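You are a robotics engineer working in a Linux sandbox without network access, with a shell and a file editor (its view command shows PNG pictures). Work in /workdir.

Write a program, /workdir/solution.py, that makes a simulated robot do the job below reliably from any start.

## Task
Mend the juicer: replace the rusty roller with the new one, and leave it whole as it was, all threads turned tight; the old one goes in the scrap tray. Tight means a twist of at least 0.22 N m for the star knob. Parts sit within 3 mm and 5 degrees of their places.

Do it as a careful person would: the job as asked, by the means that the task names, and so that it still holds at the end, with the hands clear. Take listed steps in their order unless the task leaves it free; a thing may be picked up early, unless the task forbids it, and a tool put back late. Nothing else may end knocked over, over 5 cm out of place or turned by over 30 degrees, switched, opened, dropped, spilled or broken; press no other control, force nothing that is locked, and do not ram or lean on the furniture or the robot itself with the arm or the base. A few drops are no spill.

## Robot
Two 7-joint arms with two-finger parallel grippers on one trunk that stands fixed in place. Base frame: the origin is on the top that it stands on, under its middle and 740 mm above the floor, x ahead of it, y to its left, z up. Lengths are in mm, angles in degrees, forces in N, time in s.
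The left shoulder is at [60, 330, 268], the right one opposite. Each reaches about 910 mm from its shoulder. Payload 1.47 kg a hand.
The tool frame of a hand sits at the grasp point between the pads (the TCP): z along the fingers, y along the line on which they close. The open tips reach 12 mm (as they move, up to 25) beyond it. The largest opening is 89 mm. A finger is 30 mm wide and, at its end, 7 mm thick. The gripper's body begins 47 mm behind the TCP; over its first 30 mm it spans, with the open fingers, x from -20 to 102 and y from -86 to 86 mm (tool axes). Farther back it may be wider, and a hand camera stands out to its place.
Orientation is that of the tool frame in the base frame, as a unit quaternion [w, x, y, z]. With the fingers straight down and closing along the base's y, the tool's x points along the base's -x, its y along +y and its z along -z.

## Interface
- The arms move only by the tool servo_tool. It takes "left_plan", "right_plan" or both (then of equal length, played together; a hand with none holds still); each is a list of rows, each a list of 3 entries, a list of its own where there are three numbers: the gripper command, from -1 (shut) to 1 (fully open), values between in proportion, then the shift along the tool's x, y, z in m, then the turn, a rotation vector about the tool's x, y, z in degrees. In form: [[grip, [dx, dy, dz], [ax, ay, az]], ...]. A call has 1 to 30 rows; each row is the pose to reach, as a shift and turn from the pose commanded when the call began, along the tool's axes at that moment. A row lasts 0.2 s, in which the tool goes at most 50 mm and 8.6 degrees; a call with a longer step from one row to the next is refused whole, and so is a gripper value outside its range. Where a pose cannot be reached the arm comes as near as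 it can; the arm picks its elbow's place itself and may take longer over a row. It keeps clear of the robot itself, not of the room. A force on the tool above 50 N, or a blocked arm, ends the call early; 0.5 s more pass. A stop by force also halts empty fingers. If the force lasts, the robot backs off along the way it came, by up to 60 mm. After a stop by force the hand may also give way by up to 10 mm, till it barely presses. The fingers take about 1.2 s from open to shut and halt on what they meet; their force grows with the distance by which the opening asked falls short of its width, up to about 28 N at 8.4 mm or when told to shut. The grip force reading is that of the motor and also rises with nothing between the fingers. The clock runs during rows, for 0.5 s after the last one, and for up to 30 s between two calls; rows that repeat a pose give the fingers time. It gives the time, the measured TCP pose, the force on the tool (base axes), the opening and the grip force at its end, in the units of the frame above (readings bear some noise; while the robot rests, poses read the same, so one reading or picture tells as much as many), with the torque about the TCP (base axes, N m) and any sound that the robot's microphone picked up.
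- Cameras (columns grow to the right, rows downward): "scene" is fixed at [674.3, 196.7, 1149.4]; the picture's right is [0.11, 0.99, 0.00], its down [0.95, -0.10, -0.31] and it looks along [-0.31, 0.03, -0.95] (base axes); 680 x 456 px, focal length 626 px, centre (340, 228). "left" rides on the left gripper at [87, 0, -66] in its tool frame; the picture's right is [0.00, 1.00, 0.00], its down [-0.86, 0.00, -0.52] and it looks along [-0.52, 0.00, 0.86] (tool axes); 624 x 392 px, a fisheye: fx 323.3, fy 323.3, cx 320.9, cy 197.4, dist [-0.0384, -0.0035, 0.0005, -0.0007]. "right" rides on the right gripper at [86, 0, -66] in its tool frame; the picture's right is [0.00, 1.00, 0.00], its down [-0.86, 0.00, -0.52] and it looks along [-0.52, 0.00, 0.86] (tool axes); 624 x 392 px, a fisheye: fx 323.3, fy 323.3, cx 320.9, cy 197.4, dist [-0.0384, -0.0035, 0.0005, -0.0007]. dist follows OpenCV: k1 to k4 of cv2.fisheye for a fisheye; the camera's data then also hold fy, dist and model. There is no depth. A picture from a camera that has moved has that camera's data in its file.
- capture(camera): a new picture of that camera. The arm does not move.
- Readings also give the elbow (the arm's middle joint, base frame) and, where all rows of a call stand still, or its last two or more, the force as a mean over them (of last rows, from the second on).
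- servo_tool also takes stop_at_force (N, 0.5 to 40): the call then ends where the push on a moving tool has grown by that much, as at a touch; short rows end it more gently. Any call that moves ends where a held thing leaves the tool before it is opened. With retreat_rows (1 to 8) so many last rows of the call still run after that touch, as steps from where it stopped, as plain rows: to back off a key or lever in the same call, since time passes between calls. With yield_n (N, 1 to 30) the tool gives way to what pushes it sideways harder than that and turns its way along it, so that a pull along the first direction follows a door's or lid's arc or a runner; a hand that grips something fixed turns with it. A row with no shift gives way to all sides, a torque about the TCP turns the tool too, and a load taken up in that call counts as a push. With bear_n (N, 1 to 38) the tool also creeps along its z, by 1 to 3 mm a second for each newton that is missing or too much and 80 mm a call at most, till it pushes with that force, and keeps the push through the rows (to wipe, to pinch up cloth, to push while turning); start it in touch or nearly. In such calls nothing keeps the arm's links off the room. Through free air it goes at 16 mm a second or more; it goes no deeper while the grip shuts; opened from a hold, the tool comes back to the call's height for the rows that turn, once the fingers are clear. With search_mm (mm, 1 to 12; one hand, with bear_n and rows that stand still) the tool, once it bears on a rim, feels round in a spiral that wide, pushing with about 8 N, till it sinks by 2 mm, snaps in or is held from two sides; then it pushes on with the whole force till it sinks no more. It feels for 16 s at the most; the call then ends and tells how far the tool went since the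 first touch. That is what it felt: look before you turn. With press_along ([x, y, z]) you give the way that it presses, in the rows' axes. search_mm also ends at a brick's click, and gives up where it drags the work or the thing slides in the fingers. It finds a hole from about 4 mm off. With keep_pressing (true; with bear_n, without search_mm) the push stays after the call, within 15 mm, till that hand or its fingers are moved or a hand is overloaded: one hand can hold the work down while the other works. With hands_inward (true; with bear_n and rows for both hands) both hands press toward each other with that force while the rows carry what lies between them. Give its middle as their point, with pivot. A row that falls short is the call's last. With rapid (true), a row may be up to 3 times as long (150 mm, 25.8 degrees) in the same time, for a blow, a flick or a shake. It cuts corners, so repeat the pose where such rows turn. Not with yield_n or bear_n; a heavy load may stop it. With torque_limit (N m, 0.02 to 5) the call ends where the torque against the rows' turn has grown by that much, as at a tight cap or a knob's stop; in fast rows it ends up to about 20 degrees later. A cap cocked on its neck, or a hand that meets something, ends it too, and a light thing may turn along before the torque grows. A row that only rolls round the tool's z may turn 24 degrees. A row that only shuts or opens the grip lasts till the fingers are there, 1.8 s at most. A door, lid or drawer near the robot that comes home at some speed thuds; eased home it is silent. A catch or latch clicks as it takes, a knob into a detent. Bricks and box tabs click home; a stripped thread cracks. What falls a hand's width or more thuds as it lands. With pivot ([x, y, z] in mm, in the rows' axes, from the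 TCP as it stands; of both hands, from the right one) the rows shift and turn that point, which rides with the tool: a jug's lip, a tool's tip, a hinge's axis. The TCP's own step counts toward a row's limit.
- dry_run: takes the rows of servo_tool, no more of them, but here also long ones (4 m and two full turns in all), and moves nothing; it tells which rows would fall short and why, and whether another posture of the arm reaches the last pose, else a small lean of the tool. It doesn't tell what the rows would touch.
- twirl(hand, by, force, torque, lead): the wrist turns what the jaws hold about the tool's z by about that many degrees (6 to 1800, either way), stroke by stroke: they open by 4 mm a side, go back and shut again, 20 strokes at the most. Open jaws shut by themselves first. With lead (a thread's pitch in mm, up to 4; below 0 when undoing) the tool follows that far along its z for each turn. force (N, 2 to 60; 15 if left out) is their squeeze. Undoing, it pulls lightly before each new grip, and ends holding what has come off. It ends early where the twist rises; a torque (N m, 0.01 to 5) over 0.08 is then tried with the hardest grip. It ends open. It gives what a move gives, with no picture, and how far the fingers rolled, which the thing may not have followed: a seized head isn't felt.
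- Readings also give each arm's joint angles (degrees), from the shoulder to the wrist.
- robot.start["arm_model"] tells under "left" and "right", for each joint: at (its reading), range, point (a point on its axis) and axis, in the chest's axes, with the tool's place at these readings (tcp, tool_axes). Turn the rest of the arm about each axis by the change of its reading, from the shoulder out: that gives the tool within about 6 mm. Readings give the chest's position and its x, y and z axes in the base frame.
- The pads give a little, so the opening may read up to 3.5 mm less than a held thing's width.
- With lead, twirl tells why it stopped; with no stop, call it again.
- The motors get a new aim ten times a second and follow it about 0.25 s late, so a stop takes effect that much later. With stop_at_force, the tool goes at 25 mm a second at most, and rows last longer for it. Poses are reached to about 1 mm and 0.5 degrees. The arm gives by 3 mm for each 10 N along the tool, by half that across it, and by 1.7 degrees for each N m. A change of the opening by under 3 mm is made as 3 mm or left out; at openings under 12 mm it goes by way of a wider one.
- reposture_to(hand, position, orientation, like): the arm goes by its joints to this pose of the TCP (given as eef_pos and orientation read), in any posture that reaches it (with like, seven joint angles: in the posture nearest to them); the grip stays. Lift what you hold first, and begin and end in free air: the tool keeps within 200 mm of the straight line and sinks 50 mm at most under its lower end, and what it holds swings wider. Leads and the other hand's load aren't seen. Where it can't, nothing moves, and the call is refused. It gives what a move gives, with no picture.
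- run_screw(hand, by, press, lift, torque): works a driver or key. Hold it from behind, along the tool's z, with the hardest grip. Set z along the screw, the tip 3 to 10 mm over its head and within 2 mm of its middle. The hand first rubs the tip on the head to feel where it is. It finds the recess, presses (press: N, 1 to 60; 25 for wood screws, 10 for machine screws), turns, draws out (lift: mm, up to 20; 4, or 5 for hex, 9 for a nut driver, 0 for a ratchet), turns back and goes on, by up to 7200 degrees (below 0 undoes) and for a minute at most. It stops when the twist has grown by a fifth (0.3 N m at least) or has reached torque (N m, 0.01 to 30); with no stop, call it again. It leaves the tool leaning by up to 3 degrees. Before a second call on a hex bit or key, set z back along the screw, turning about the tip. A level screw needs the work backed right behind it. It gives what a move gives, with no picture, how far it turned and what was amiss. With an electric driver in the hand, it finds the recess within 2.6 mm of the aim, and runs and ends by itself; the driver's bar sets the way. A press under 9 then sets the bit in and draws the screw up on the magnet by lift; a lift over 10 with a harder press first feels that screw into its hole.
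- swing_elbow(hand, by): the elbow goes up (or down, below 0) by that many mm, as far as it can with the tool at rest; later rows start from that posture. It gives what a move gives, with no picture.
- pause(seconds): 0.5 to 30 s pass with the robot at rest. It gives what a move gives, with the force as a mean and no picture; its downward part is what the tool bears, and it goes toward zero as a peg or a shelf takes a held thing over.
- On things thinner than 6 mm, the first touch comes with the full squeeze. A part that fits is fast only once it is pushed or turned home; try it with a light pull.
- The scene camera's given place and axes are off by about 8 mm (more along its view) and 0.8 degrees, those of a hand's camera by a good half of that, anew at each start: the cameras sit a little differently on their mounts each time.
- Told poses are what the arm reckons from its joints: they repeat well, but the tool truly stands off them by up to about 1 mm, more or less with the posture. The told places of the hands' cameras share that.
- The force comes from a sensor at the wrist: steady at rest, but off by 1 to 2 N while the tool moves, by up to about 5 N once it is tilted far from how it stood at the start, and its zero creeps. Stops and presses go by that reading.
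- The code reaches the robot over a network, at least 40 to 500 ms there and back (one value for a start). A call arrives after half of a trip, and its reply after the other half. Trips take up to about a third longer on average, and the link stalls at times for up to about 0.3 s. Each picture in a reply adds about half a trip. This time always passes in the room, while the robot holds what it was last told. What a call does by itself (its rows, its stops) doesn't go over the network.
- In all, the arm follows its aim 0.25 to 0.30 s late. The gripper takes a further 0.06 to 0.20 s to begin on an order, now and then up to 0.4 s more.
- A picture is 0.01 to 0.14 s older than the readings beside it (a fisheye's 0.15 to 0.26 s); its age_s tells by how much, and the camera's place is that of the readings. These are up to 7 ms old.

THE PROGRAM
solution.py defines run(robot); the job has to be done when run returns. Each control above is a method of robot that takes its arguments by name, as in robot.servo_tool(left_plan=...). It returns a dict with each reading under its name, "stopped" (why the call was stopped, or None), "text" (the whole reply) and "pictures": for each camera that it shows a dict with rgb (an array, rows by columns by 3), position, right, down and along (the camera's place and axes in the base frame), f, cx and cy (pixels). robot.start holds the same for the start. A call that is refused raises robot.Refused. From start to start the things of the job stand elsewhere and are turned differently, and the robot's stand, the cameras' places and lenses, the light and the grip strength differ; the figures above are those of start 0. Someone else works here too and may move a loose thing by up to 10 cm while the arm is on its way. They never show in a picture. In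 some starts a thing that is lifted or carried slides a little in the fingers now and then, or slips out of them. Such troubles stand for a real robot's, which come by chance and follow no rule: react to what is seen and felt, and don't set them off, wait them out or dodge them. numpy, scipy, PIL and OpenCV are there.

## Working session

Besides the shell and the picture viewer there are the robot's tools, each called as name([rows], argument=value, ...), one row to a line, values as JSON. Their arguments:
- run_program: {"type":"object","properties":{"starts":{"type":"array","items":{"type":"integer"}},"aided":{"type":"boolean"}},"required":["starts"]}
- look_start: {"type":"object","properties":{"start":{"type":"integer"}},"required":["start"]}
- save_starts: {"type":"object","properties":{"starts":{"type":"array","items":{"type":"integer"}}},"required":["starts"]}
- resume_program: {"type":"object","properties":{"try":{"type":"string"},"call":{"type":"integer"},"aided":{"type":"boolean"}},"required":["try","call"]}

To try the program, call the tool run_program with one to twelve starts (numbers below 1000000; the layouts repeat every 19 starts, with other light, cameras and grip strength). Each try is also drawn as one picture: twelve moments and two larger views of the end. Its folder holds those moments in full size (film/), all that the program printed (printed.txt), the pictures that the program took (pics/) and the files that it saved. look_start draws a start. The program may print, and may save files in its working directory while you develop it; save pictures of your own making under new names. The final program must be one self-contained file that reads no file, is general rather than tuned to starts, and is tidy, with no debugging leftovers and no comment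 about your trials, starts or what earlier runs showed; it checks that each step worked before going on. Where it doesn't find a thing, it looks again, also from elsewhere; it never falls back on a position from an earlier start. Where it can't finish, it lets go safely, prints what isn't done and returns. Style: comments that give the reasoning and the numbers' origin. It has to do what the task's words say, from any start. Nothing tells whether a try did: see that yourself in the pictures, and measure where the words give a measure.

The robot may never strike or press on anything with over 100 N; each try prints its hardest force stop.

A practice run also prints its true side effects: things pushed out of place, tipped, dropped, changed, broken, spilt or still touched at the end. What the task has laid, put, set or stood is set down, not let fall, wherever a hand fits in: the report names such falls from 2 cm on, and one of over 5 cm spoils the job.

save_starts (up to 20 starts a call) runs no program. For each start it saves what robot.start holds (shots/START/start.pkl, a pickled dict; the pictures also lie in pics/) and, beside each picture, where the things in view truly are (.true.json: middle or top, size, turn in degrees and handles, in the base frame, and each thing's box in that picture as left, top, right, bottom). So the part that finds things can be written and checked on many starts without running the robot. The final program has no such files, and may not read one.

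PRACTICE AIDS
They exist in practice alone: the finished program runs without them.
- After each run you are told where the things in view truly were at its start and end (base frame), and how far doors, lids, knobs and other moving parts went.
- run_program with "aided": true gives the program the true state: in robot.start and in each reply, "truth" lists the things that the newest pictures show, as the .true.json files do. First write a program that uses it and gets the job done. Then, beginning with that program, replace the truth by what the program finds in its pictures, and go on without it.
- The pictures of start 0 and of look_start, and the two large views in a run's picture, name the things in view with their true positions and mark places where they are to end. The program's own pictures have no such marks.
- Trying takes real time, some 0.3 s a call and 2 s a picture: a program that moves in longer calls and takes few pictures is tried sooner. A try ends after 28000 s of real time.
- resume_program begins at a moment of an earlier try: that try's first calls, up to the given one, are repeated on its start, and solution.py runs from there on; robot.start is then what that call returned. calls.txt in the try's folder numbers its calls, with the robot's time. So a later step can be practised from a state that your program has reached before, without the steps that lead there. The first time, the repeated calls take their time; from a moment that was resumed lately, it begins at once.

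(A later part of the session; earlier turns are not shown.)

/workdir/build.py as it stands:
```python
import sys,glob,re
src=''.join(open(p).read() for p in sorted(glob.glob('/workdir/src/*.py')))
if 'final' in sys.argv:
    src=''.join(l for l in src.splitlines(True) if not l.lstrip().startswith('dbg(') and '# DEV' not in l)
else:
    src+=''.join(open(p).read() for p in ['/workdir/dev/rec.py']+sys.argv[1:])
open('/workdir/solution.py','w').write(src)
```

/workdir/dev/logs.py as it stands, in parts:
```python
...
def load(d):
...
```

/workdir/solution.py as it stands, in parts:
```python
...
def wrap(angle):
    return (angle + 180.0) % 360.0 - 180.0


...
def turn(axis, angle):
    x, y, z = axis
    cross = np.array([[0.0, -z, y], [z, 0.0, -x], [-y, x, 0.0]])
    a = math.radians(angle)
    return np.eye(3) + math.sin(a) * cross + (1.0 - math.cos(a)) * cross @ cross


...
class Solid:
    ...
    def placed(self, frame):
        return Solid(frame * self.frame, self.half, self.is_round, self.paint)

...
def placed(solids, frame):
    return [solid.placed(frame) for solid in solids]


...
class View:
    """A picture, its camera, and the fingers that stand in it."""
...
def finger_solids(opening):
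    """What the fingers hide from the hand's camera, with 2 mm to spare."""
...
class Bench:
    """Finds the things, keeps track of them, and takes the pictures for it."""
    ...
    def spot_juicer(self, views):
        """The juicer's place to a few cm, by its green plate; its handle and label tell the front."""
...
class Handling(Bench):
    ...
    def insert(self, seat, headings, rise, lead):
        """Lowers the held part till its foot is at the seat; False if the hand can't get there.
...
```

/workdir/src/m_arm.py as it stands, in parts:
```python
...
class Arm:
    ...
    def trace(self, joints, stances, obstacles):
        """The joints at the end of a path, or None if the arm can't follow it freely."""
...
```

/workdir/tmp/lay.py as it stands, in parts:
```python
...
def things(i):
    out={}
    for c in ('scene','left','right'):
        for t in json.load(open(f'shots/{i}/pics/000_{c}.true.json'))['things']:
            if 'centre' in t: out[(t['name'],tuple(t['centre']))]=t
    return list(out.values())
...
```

```bash
cd /workdir && python3 build.py && cat > tmp/c3.py <<'EOF'
import sys,pickle,time,numpy as np
sys.path.insert(0,'/workdir'); sys.path.insert(0,'/workdir/tmp')
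import solution as S
from lay import things
import glob
for i in sorted(int(p.split('/')[1]) for p in glob.glob('shots/*')):
    class R: pass
    r=R(); r.start=pickle.load(open(f'shots/{i}/start.pkl','rb'))
    b=S.Bench(r); pictures=r.start['pictures']
    views=[S.View(pictures['scene'])]+[S.View(pictures[a.hand],None,S.placed(S.finger_solids(a.opening),a.pose)) for a in b.arms]
    t0=time.time(); pose=b.spot_juicer(views)
    pl=[x for x in things(i) if x['name']=='green cheek plate'][0]
    c=np.array(pl['centre'])-S.turn(S.UP,pl['yaw'])@[0,6.4,145]
    print(i, None if pose is None else ((pose.p-c).round(0), round(S.wrap(pose.yaw-pl['yaw']),1)), round(time.time()-t0,1))
EOF
python3 tmp/c3.py
```

```text
0 (array([-1.,  9.,  0.]), 0.9) 0.5
1 (array([-13.,   3.,   0.]), 0.5) 0.6
2 (array([-3., -3.,  0.]), 0.4) 0.6
3 (array([-8., -8.,  0.]), 0.2) 0.6
4 (array([-6.,  4.,  0.]), -0.2) 0.6
5 (array([-1., -2.,  0.]), -0.5) 0.6
6 (array([-3., 15.,  0.]), -1.0) 0.6
7 (array([6., 2., 0.]), -0.3) 0.5
8 (array([-5., -3.,  0.]), -1.1) 0.7
9 (array([-1.,  1.,  0.]), 0.3) 0.6
10 (array([-1., -1.,  0.]), -0.7) 0.6
11 (array([-2., -6.,  0.]), 0.2) 0.6
12 (array([-2., -5.,  0.]), 0.3) 0.6
13 (array([2., 1., 0.]), -1.0) 0.6
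14 (array([-2., -1.,  0.]), -0.3) 0.6
15 (array([-5.,  2.,  0.]), -0.6) 0.6
16 (array([-4.,  3.,  0.]), -0.9) 0.6
17 (array([-10.,   8.,   0.]), -0.6) 0.6
18 (array([ 1., -6.,  0.]), -0.2) 0.5
19 (array([-4.,  1.,  0.]), -0.9) 0.5
23 (array([ 2., -1.,  0.]), -0.2) 0.6
24 (array([-1., -2.,  0.]), -0.2) 0.6
26 (array([-0., -8.,  0.]), 0.3) 0.5
27 (array([-5., -0.,  0.]), 0.3) 0.6
28 (array([-11., -13.,   0.]), -0.4) 0.6
36 (array([ 2., -1.,  0.]), 0.0) 0.6
43 (array([-6.,  0.,  0.]), 0.2) 0.6
62 (array([-2.,  2.,  0.]), 0.2) 0.6
```

run_program(starts=[0,3,6,7], aided=true)

```text
start 0: the program ran to its end; ended at 342 s after 142 calls; force stops 0; side effects: none; picture: runs/016_start0/film.png
truly, at the start (base frame, mm): roller middle [354.0, 250.0, 82.0], turned 45.0 degrees; roller middle [591.0, 459.0, 62.0], turned 37.0 degrees; roller middle [341.0, 295.0, 82.0], turned 45.0 degrees; green cheek plate middle [356.0, 280.0, 145.0], turned 45.0 degrees; star knob middle [301.0, 216.0, 145.0], turned 45.0 degrees; star knob middle [420.0, 335.0, 145.0], turned 45.0 degrees; rusty roller middle [387.0, 283.0, 82.0], turned 45.0 degrees; cane scrap top [163.0, 106.0, 4.0], turned 45.0 degrees; leaflet middle [232.0, 577.0, 133.0], turned 35.0 degrees
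truly, at the end (base frame, mm): roller middle [354.0, 250.0, 82.0], turned 45.0 degrees; roller middle [591.0, 459.0, 62.0], turned 37.0 degrees; roller middle [341.0, 295.0, 82.0], turned 45.0 degrees; green cheek plate middle [356.0, 280.0, 145.0], turned 45.0 degrees; star knob middle [318.0, 35.0, 14.0], turned -18.0 degrees; star knob middle [304.0, 417.0, 14.0], turned 156.0 degrees; rusty roller middle [387.0, 283.0, 82.0], turned 45.0 degrees; cane scrap top [163.0, 106.0, 4.0], turned 45.0 degrees; leaflet middle [232.0, 577.0, 133.0], turned 35.0 degrees; scrap tray middle [163.0, 106.0, 18.0], turned 45.0 degrees
Stopped, because the cheek plate is out of reach. Not done: lifting off the cheek plate; putting the rusty roller in the scrap tray; fitting the new roller; putting the cheek plate back; tightening the first star knob; tightening the second star knob; seeing that the rusty roller is still in the tray.

start 3: the program ran to its end; ended at 928 s after 434 calls; force stops 0; side effects: none; picture: runs/016_start3/film.png
truly, at the start (base frame, mm): roller middle [318.0, 285.0, 82.0], turned 45.0 degrees; roller middle [178.0, 429.0, 62.0], turned -94.0 degrees; roller middle [306.0, 330.0, 82.0], turned 45.0 degrees; green cheek plate middle [321.0, 316.0, 145.0], turned 45.0 degrees; star knob middle [266.0, 252.0, 145.0], turned 45.0 degrees; star knob middle [385.0, 371.0, 145.0], turned 45.0 degrees; rusty roller middle [352.0, 318.0, 82.0], turned 45.0 degrees; cane scrap top [127.0, 141.0, 4.0], turned 45.0 degrees
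truly, at the end (base frame, mm): roller middle [318.0, 285.0, 82.0], turned 45.0 degrees; roller middle [351.0, 318.0, 82.0], turned -120.0 degrees; roller middle [306.0, 330.0, 82.0], turned 45.0 degrees; green cheek plate middle [321.0, 316.0, 145.0], turned 45.0 degrees; star knob middle [266.0, 252.0, 145.0], turned -104.0 degrees; star knob middle [385.0, 371.0, 146.0], turned 90.0 degrees; rusty roller middle [124.0, 140.0, 26.0], turned 136.0 degrees; cane scrap top [127.0, 141.0, 4.0], turned 45.0 degrees; scrap tray middle [127.0, 141.0, 18.0], turned 45.0 degrees
Stopped, because the robot refused an order (the rows must be a list of 1 to 30 entries). Not done: tightening the second star knob; seeing that the rusty roller is still in the tray.

start 6: the program ran to its end; ended at 1056 s after 545 calls; force stops 0; side effects: none; picture: runs/016_start6/film.png
truly, at the start (base frame, mm): roller middle [285.0, -318.0, 82.0], turned -45.0 degrees; roller middle [396.0, -570.0, 62.0], turned -64.0 degrees; roller middle [330.0, -306.0, 82.0], turned -45.0 degrees; green cheek plate middle [316.0, -321.0, 145.0], turned -45.0 degrees; star knob middle [252.0, -266.0, 145.0], turned -45.0 degrees; star knob middle [370.0, -385.0, 145.0], turned -45.0 degrees; rusty roller middle [318.0, -352.0, 82.0], turned -45.0 degrees; cane scrap top [141.0, -127.0, 4.0], turned -45.0 degrees; leaflet middle [611.0, -148.0, 133.0], turned -28.0 degrees
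truly, at the end (base frame, mm): roller middle [284.0, -318.0, 82.0], turned -45.0 degrees; roller middle [317.0, -352.0, 82.0], turned -103.0 degrees; roller middle [330.0, -306.0, 82.0], turned -45.0 degrees; green cheek plate middle [316.0, -321.0, 145.0], turned -45.0 degrees; star knob middle [252.0, -266.0, 145.0], turned 167.0 degrees; star knob middle [370.0, -385.0, 146.0], turned 4.0 degrees; rusty roller middle [139.0, -130.0, 26.0], turned 45.0 degrees; cane scrap top [142.0, -128.0, 4.0], turned -45.0 degrees; leaflet middle [611.0, -148.0, 133.0], turned -28.0 degrees; scrap tray middle [142.0, -128.0, 18.0], turned -45.0 degrees
Stopped, because the robot refused an order (the rows must be a list of 1 to 30 entries). Not done: tightening the second star knob; seeing that the rusty roller is still in the tray.

start 7: the program ran to its end; ended at 438 s after 185 calls; force stops 0; side effects: none; picture: runs/016_start7/film.png
truly, at the start (base frame, mm): roller middle [247.0, 281.0, 82.0], turned -135.0 degrees; roller middle [184.0, 5.0, 22.0], turned -139.0 degrees; roller middle [259.0, 235.0, 82.0], turned -135.0 degrees; green cheek plate middle [245.0, 250.0, 145.0], turned -135.0 degrees; star knob middle [300.0, 314.0, 145.0], turned -135.0 degrees; star knob middle [181.0, 195.0, 145.0], turned -135.0 degrees; rusty roller middle [214.0, 248.0, 82.0], turned -135.0 degrees; cane scrap top [438.0, 424.0, 4.0], turned -135.0 degrees; leaflet middle [448.0, 19.0, 133.0], turned -143.0 degrees; scrap tray middle [438.0, 424.0, 18.0], turned -135.0 degrees
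truly, at the end (base frame, mm): roller middle [247.0, 281.0, 82.0], turned -135.0 degrees; roller middle [184.0, 5.0, 22.0], turned -139.0 degrees; roller middle [259.0, 236.0, 82.0], turned -135.0 degrees; green cheek plate middle [258.0, 519.0, 22.0], turned -135.0 degrees; star knob middle [353.0, 170.0, 14.0], turned 69.0 degrees; star knob middle [424.0, 240.0, 14.0], turned 129.0 degrees; rusty roller middle [214.0, 248.0, 82.0], turned -135.0 degrees; cane scrap top [438.0, 424.0, 4.0], turned -135.0 degrees; scrap tray middle [438.0, 424.0, 18.0], turned -135.0 degrees; leaflet middle [448.0, 19.0, 133.0], turned -143.0 degrees
Stopped, because the rusty roller is out of reach. Not done: putting the rusty roller in the scrap tray; fitting the new roller; putting the cheek plate back; tightening the first star knob; tightening the second star knob; seeing that the rusty roller is still in the tray.
```

```bash
cd /workdir && cat > dev/tr.sh <<'EOF'
#!/bin/bash
# tr.sh RUN : trace without the robot calls
grep -v '^  #' /workdir/runs/$1/trace.txt | grep -v '^stroke' | sed -e 's/array//g' -e 's/np.float64//g' | tr -s ' ' | cut -c1-${W:-210}
EOF
cat > dev/trc.sh <<'EOF'
#!/bin/bash
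# trc.sh RUN from to : calls in a range
awk -v a=$2 -v b=$3 '/^  #/{n=substr($1,2)+0} n>=a&&n<=b' /workdir/runs/$1/trace.txt | sed -e 's/ q=\[[^]]*\]//' -e "s/{'stop_at_force': \([0-9.]*\)}/f\1/" -e 's/array//g' -e 's/np.float64//g' -e 's/stopped in row \([0-9]*\) ([a-z]* hand)/\1/' | tr -s ' ' | cut -c1-${W:-230}
EOF
chmod +x dev/*.sh; dev/tr.sh 016_start3
```

```text
STEP finding the juicer and its parts
juicer [324.9 310.82 0. ] 44.9767982164131 0.7922978177150193 8 [ 4.44 0.46 -2.04] [0.14 0.3 0.15] coarse off [-10.16 -0.08 0. ]
rust [0.31, 0.05, 0.04]
locate leaflet 8 4 [0.78, 0.7, 0.0, 0.0] (([-28.67, 307.69, 0. ]), ([0., 0., 1.]), -0.8) None 
locate scrap tray 8 3 [0.54, 0.22, 0.22] (([-261.77, 22.06, 0. ]), ([0., 0., 1.]), -0.2) None 
locate block 8 1 [0.95] (([219.73, 19.89, 0. ]), ([0., 0., 1.]), 0.2) None 
locate new roller 8 19 [0.58, 0.49, 0.49, 0.49, 0.24] (([-20.91, 188.19, 62. ]), ([0., 0., 1.]), 0.0) None err [-0.9 0.2 0. ] roller tilt 0
STEP taking off the first star knob
locate star knob 1 1 [0.9] (([-83.89, -0.1 , 131. ]), ([0., 0., 1.]), -0.3) 0.1 err [-0.4 -0.5 -0. ] star k tilt 0
locate star knob 1 1 [0.94] (([-83.94, -0.55, 131. ]), ([0., 0., 1.]), -0.6) 0.5 err [-0.1 -0.9 -0. ] star k tilt 0
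grip star knob [ 0.22 0.02 30. ] [ 0. -0. -1.]
 held err [-0.13 0.18 -1.2 ] tilt 0 slant -0.1
parked star knob -0.9998449401774288 [37.59 0.1 ]
locate star knob 1 2 [0.67, 0.63] (([139.17, 159.66, 0. ]), ([0., 0., 1.]), -14.0) 1.4 err [-0.5 -0.9 0. ] star k tilt 0
STEP taking off the second star knob
locate star knob 1 1 [0.96] (([ 84.25, 0.01, 131. ]), ([0., 0., 1.]), 0.7) 0.2 err [-0.5 -0.6 -0. ] star k tilt 0
locate star knob 1 1 [0.95] (([ 84.47, -0.04, 131. ]), ([0., 0., 1.]), 60.0) 0.2 err [-0.3 -0.5 -0. ] star k tilt 0
grip star knob [-0.15 0. 30. ] [ 0. 0. -1.]
 held err [ 0.06 0.7 -1.3 ] tilt 0 slant -0.0
parked star knob -1.1000000000000014 [-49.38 0. ]
locate star knob 1 3 [0.64, 0.64, 0.0] (([-199.89, -140.59, 0. ]), ([0., 0., 1.]), 170.6) 0.1 err [-0.1 0.1 0. ] star k tilt 0
STEP lifting off the cheek plate
locate cheek plate 1 1 [0.89] (([ -0.25, 0.06, 123. ]), ([0., 0., 1.]), -0.1) 0.3 err [-0.9 -0.7 -0. ] green tilt 0
locate cheek plate 1 1 [0.91] (([ -0.09, -0.21, 123. ]), ([0., 0., 1.]), -0.0) 0.3 err [-0.6 -0.8 -0. ] green tilt 0
grip cheek plate [-0.28 6.5 48.5 ] [-0. -0. -1.]
 held err [ 0.29 0.96 -0. ] tilt 0 slant 0.1
parked cheek plate 0.4052534400417471 [45.05 -0.11]
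locate cheek plate 1 5 [0.9, 0.3, 0.24, 0.07, 0.04] (([ -0.31, -180.89, 0. ]), ([0., 0., 1.]), -0.1) 0.8 err [-0.1 0.2 -0. ] green tilt 0
STEP putting the rusty roller in the scrap tray
locate scrap tray 2 4 [0.5, 0.49, 0.36, 0.35] (([-257.58, 21.33, 0. ]), ([0., 0., 1.]), 0.7) 4.3 
locate rusty roller 1 1 [0.99] (([ 23.16, -13.54, 82. ]), ([0., 0., 1.]), -30.0) 0.3 err [-0.1 -0.4 -0. ] rusty tilt 0
locate rusty roller 1 1 [0.99] (([ 23.52, -13.67, 82. ]), ([0., 0., 1.]), -30.0) 0.4 err [ 0.2 -0.2 -0. ] rusty tilt 0
grip rusty roller [-0.06 0. 32.6 ] [ 0. 0. -1.]
 held err [ 0.83 0.21 -0. ] tilt 0 slant -0.0
locate scrap tray 1 1 [0.79] (([-260.45, 20.67, 0. ]), ([0., 0., 1.]), -0.4) 2.9 
tray touch -0.3260031980078111 [45.71 30. ] 21
swung [-0.4 -1. -2.2] [-0.17 -0.63 5.38]
locate scrap tray 2 4 [0.53, 0.53, 0.22, 0.05] (([-257.39, 22.53, 0. ]), ([0., 0., 1.]), -0.0) 3.6 
locate rusty roller 2 21 [0.93, 0.91, 0.89, 0.79, 0.79] (([-263.67, 20.71, 26.87]), ([-1. , -0.03, 0.05]), 151.2) 3.3 err [-0.3 -0.9 0.9] rusty tilt 90
STEP fitting the new roller
locate new roller 1 4 [0.57, 0.57, 0.09, 0.0] (([-20.52, 187.37, 62. ]), ([0., 0., 1.]), -45.0) 0.9 err [-0.1 -0.1 0. ] roller tilt 0
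locate new roller 1 1 [0.52] (([-20.77, 187.72, 62. ]), ([0., 0., 1.]), -45.0) 0.4 err [-0.5 -0.1 0. ] roller tilt 0
grip new roller [ 5.11 0. 32.85] [-0.21 -0. -0.98]
 held err [ 0.3 -0.37 -0.06] tilt 1 slant 12.0
in hand new roller [0. 0. 0.2] 0.51 | [ 1.68 -0.01 1.6 ] [-0.05 0.89 -0. ] 0.69
 held err [-0.11 -0.29 0.02] tilt 1 slant 12.0
in hand new roller [0. 0. 0.01] 0.56 | [ 1.61 -0.48 1.31] [-0.4 0.84 -0.02] 0.81
 held err [-0.67 -0.38 1.37] tilt 1 slant 11.2
depth 1.6001302409430878 [0.72 0.06 1.6 ]
locate new roller 1 1 [0.54] (([ 23.35, -13.29, 82. ]), ([0., 0., 1.]), -30.0) 0.4 err [-0.2 -0.1 -0. ] roller tilt 0
STEP putting the cheek plate back
locate cheek plate 1 5 [0.91, 0.05, 0.05, 0.04, 0.03] (([ -0.41, -180.85, 0. ]), ([0., 0., 1.]), -0.1) 0.1 err [-0.2 0.2 -0. ] green tilt 0
locate cheek plate 1 5 [0.95, 0.93, 0.33, 0.05, 0.03] (([ -0.51, -180.9 , 0. ]), ([0., 0., 1.]), -0.2) 0.1 err [-0.2 0.1 0. ] green tilt 0
grip cheek plate [ 0.08 6.5 49.6 ] [ 0. -0. -1.]
 held err [0.76 0.51 0. ] tilt 0 slant -0.3
in hand cheek plate [0. 0. 2.63] 0.6 | [ 0.5 -0.41 0.94] [-0.41 0.22 0.01] 0.94
 held err [-0.31 0.06 0.64] tilt 0 slant -0.5
in hand cheek plate [ 0. 0. -0.45] 0.95 | [-0.02 0.02 -0.42] [0.03 0.05 0.01] 0.95
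 held err [0.48 0.26 0.21] tilt 0 slant -0.5
depth 0.34348435583811465 [0.38 0.31 0.34]
locate cheek plate 1 1 [0.89] (([ 0.1 , -0.06, 123. ]), ([0., 0., 1.]), -0.3) 0.2 err [-0.6 -0.5 -0. ] green tilt 0
STEP tightening the first star knob
locate star knob 1 2 [0.69, 0.66] (([139.16, 159.74, 0. ]), ([0., 0., 1.]), -16.9) 0.1 err [-0.6 -0.8 0. ] star k tilt 0
locate star knob 1 2 [0.67, 0.64] (([139.38, 159.92, 0. ]), ([0., 0., 1.]), 44.3) 0.3 err [-0.5 -0.5 0. ] star k tilt 0
grip star knob [ 0.61 -0.09 29.9 ] [ 0. 0. -1.]
 held err [ 0.76 -0.37 0. ] tilt 0 slant -0.0
in hand star knob [ 0. 0. -0.01] 0.95 | [ 0.83 -0.04 1.01] [-0.02 0.19 0.03] 0.95
 held err [ 0.82 -0.32 -0.81] tilt 0 slant -0.0
in hand star knob [ 0. 0. -0.17] 0.94 | [ 0.91 -0.11 0.92] [-0.04 -0.18 -0.01] 0.98
 held err [ 0.36 -0.39 -0.68] tilt 1 slant -0.0
depth 3.8208938392987477 [ 0.02 -0.34 3.82]
locate star knob 1 1 [0.82] (([-84.05, 0.64, 137. ]), ([0., 0., 1.]), -12.4) 1.2 err [-1. -0.1 -1. ] star k tilt 0
locate star knob 1 1 [0.78] (([-84.23, 0.75, 137. ]), ([0., 0., 1.]), -13.5) 0.2 err [-1.2 -0.2 -1. ] star k tilt 0
on -270 6.0 None [0.19 3.49 3.64] [ 0.64 0.07 -0.05]
on -270 5.25 None [-0.86 4.2 3.85] [0.33 0.06 0.01]
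on -270 4.5 None [-1.13 4.13 3.47] [-0.01 -0.1 0.04]
on -270 3.75 None [-0.86 4.18 3. ] [ 0.67 0.07 -0.04]
on -270 3.0 None [0.19 4.22 1.1 ] [-0.07 -0.38 0.03]
on -270 2.25 None [-3.4 2.65 3.9 ] [ 0.09 -0.25 -0.01]
TROUBLE the robot refused an order (the rows must be a list of 1 to 30 entries) ['<lambda>', 'screw_on', 'roll', 'call', 'order']
locate star knob 1 1 [0.92] (([-83.75, 0.17, 132.5 ]), ([0., 0., 1.]), -15.2) 0.7 err [-0.5 -0.3 0.5] star k tilt 0
locate star knob 1 1 [0.95] (([-83.93, -0.13, 132.5 ]), ([0., 0., 1.]), -16.7) 0.4 err [-0.4 -0.6 0.5] star k tilt 0
on -255 1.5 None [-1.83 6. 1.77] [-0.03 -0.08 0.02]
on -255 0.7916666666666572 None [-1.29 3.07 3.72] [-0.07 -0.01 0.04]
on -255 0.08333333333331439 stopped in row 6 (left hand): the torque grew by the amount asked; the commanded pose is now the measured one [-0.4 -1.6 0.5] [ 0.18 -0.01 -0.18]
twirl the twist at the wrist rose to the torque asked for -225 30 15.119836946319879 4.585782668220529
locate star knob 1 1 [0.85] (([-83.64, -0.1 , 131. ]), ([0., 0., 1.]), 31.1) 0.5 err [-0.2 -0.4 -0. ] star k tilt 0
STEP tightening the second star knob
locate star knob 1 3 [0.67, 0.66, 0.0] (([-199.89, -140.67, 0. ]), ([0., 0., 1.]), -8.9) 0.1 err [-0.1 0. 0. ] star k tilt 0
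locate star knob 1 3 [0.73, 0.73, 0.0] (([-199.95, -140.81, 0. ]), ([0., 0., 1.]), -7.5) 0.2 err [-0. -0.1 0. ] star k tilt 0
grip star knob [-0.54 -0. 29.8 ] [ 0. 0. -1.]
 held err [-0.07 0.25 -0. ] tilt 0 slant -0.3
in hand star knob [0. 0. 0.57] 0.88 | [ 0.16 -0.35 0.71] [-0.05 -0.22 -0.05] 1.0
 held err [0.56 0.15 0.77] tilt 0 slant -0.3
in hand star knob [ 0. 0. -0.15] 0.86 | [ 0.19 -0.28 0. ] [-0.02 0.11 -0.04] 0.97
 held err [-0.16 -0.48 0.01] tilt 0 slant -0.3
depth 1.511438868210007 [-0.08 -0.04 1.51]
locate star knob 1 1 [0.91] (([ 83.99, 0.34, 137. ]), ([0., 0., 1.]), -12.8) 0.6 err [-0.9 -0.6 -1. ] star k tilt 0
locate star knob 1 1 [0.79] (([ 83.26, 0.23, 137. ]), ([0., 0., 1.]), -11.2) 0.7 err [-1.4 -1.2 -1. ] star k tilt 0
on -270 6.0 None [-2.08 -1.15 3.16] [ 0.16 -0.03 0.03]
on -270 5.25 None [-2.12 -0.94 3.79] [ 0.14 -0.01 0.03]
on -270 4.5 None [-4.15 -1.74 1.54] [ 0.12 -0.11 0.03]
on -270 3.75 None [-4.58 -1.92 4.56] [ 0.16 -0.03 0.02]
on -270 3.0 None [-1.69 -1.07 3.77] [ 0.14 -0.03 0.01]
on -270 2.25 None [-2.13 -0.95 3.98] [ 0.5 0.13 -0.04]
TROUBLE the robot refused an order (the rows must be a list of 1 to 30 entries) ['<lambda>', 'screw_on', 'roll', 'call', 'order']
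locate star knob 1 1 [0.92] (([ 84.09, -0.04, 132.5 ]), ([0., 0., 1.]), -14.5) 0.4 err [-0.6 -0.8 0.5] star k tilt 0
locate star knob 1 1 [0.9] (([ 84.03, -0.09, 132.5 ]), ([0., 0., 1.]), -14.1) 0.1 err [-0.6 -0.8 0.5] star k tilt 0
TROUBLE the robot refused an order (the rows must be a list of 1 to 30 entries) ['<lambda>', 'screw_on', 'roll', 'call', 'order']
locate star knob 1 1 [0.94] (([ 83.99, -0.22, 132.5 ]), ([0., 0., 1.]), -14.0) 0.1 err [-0.5 -1. 0.5] star k tilt 0
locate star knob 1 1 [0.85] (([ 84.11, 0.14, 132.5 ]), ([0., 0., 1.]), -15.5) 0.4 err [-0.7 -0.6 0.5] star k tilt 0
TROUBLE the robot refused an order (the rows must be a list of 1 to 30 entries) ['<lambda>', 'screw_on', 'roll', 'call', 'order']
locate star knob 1 1 [0.94] (([ 83.87, 0.04, 132.5 ]), ([0., 0., 1.]), -13.8) 0.3 err [-0.8 -0.9 0.5] star k tilt 0
locate star knob 1 1 [0.86] (([ 84.23, 0.03, 132.5 ]), ([0., 0., 1.]), -14.5) 0.4 err [-0.5 -0.6 0.5] star k tilt 0
TROUBLE the robot refused an order (the rows must be a list of 1 to 30 entries) ['<lambda>', 'screw_on', 'roll', 'call', 'order']
locate star knob 1 1 [0.95] (([ 84. , -0.02, 132.5 ]), ([0., 0., 1.]), -15.0) 0.2 err [-0.7 -0.8 0.5] star k tilt 0
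locate star knob 1 1 [0.89] (([ 84.33, 0.05, 132.5 ]), ([0., 0., 1.]), -14.2) 0.3 err [-0.5 -0.5 0.5] star k tilt 0
TROUBLE the robot refused an order (the rows must be a list of 1 to 30 entries) ['<lambda>', 'screw_on', 'roll', 'call', 'order']
locate star knob 1 1 [0.98] (([ 84.11, -0.17, 132.5 ]), ([0., 0., 1.]), -14.8) 0.3 err [-0.5 -0.9 0.5] star k tilt 0
locate star knob 1 1 [0.9] (([ 84.25, 0.01, 132.5 ]), ([0., 0., 1.]), 44.2) 0.2 err [-0.5 -0.6 0.5] star k tilt 0
TROUBLE the robot refused an order (the rows must be a list of 1 to 30 entries) ['<lambda>', 'screw_on', 'roll', 'call', 'order']
GAVE UP the robot refused an order (the rows must be a list of 1 to 30 entries)
```

```bash
cd /workdir && dev/tr.sh 016_start0 | tail -22; echo; dev/tr.sh 016_start7 | head -9;  dev/tr.sh 016_start7 | tail -16
```

```text
STEP taking off the first star knob
locate star knob 1 1 [0.89] (([-83.65, -0.04, 131. ]), ([0., 0., 1.]), 58.3) 0.3 err [-0.2 0.3 -0. ] star k tilt 0
locate star knob 1 1 [0.87] (([-84.06, 0.33, 131. ]), ([0., 0., 1.]), 59.0) 0.6 err [-0.8 0.3 -0. ] star k tilt 0
grip star knob [ 0.03 0.13 30. ] [-0. -0.01 -1. ]
 held err [ 0.64 0.92 -1.2 ] tilt 0 slant 0.1
parked star knob -0.6976010811972309 [-48.86 -0.05]
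locate star knob 1 3 [0.65, 0.61, 0.0] (([-199.56, -139.03, 0. ]), ([0., 0., 1.]), -122.9) 0.5 err [-0.9 1.1 0. ] star k tilt 0
STEP taking off the second star knob
locate star knob 1 1 [0.99] (([ 84.31, -0.03, 131. ]), ([0., 0., 1.]), 0.5) 0.3 err [-0.5 0.2 -0. ] star k tilt 0
locate star knob 1 1 [0.94] (([ 84.42, -0.01, 131. ]), ([0., 0., 1.]), 0.8) 0.1 err [-0.4 0.2 -0. ] star k tilt 0
grip star knob [-0.53 -0.08 30. ] [ 0.01 0. -1. ]
 held err [ 0.21 0.39 -1.1 ] tilt 1 slant -0.3
parked star knob -0.7980023423000198 [-115.34 0.34]
locate star knob 1 2 [0.62, 0.6] (([ 60.2 , 139.63, 0. ]), ([0., 0., 1.]), 51.3) 0.7 err [-0.3 -0.2 0. ] star k tilt 0
STEP lifting off the cheek plate
TROUBLE the cheek plate is out of reach ['lift_plate', 'take']
TROUBLE the cheek plate is out of reach ['lift_plate', 'take']
TROUBLE the cheek plate is out of reach ['lift_plate', 'take']
TROUBLE the cheek plate is out of reach ['lift_plate', 'take']
TROUBLE the cheek plate is out of reach ['lift_plate', 'take']
TROUBLE the cheek plate is out of reach ['lift_plate', 'take']
GAVE UP the cheek plate is out of reach

STEP finding the juicer and its parts
juicer [240.38 254.57 0. ] -134.93836612173027 0.7302338530066815 8 [ 0.71 -1.13 -10.55] [-0.02 -0.2 0.28] coarse off [-5.87 2.93 0. ]
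rust [0.29, 0.01, 0.02]
locate leaflet 8 4 [0.76, 0.76, 0.13, 0.08] (([ 6.57, 220.42, 0. ]), ([0., 0., 1.]), -7.6) None 
locate scrap tray 8 3 [0.65, 0.28, 0.25] (([-262.13, 19.7 , 0. ]), ([0., 0., 1.]), 0.1) None 
locate block 8 1 [0.73] (([219.88, 20.27, 0. ]), ([0., 0., 1.]), 0.1) None 
locate new roller 8 19 [0.32, 0.25, 0.25, 0.25, 0.24] (([216.25, 136.01, 23.04]), ([0.03, 1. , 0.04]), 119.8) None err [-0.1 0.4 1. ] roller tilt 90
STEP taking off the first star knob
locate star knob 1 1 [0.8] (([-83.9 , 0.02, 131. ]), ([0., 0., 1.]), -0.2) 0.1 err [-0.3 -0.1 -0. ] star k tilt 0
parked cheek plate 0.12255767472078105 [-314.86 0.17]
locate cheek plate 1 5 [0.87, 0.87, 0.12, 0.07, 0.04] (([-199.6 , -180.43, 0. ]), ([0., 0., 1.]), 0.1) 0.6 err [ 0.3 -0.3 0. ] green tilt 0
STEP putting the rusty roller in the scrap tray
locate scrap tray 2 4 [0.57, 0.56, 0.27, 0.23] (([-257.72, 16.68, 0. ]), ([0., 0., 1.]), -0.2) 5.4 
TROUBLE the rusty roller is out of reach ['scrap']
locate scrap tray 2 4 [0.53, 0.53, 0.27, 0.25] (([-258.23, 17.06, 0. ]), ([0., 0., 1.]), -0.0) 0.6 
TROUBLE the rusty roller is out of reach ['scrap']
locate scrap tray 2 4 [0.52, 0.52, 0.26, 0.19] (([-257.63, 16.92, 0. ]), ([0., 0., 1.]), 180.0) 0.6 
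TROUBLE the rusty roller is out of reach ['scrap']
locate scrap tray 2 4 [0.54, 0.54, 0.29, 0.22] (([-257.87, 16.56, 0. ]), ([0., 0., 1.]), -180.0) 0.4 
TROUBLE the rusty roller is out of reach ['scrap']
locate scrap tray 2 4 [0.55, 0.55, 0.28, 0.22] (([-258. , 16.96, 0. ]), ([0., 0., 1.]), -179.9) 0.4 
TROUBLE the rusty roller is out of reach ['scrap']
locate scrap tray 2 4 [0.54, 0.53, 0.28, 0.21] (([-257.81, 16.82, 0. ]), ([0., 0., 1.]), 180.0) 0.2 
TROUBLE the rusty roller is out of reach ['scrap']
GAVE UP the rusty roller is out of reach
```

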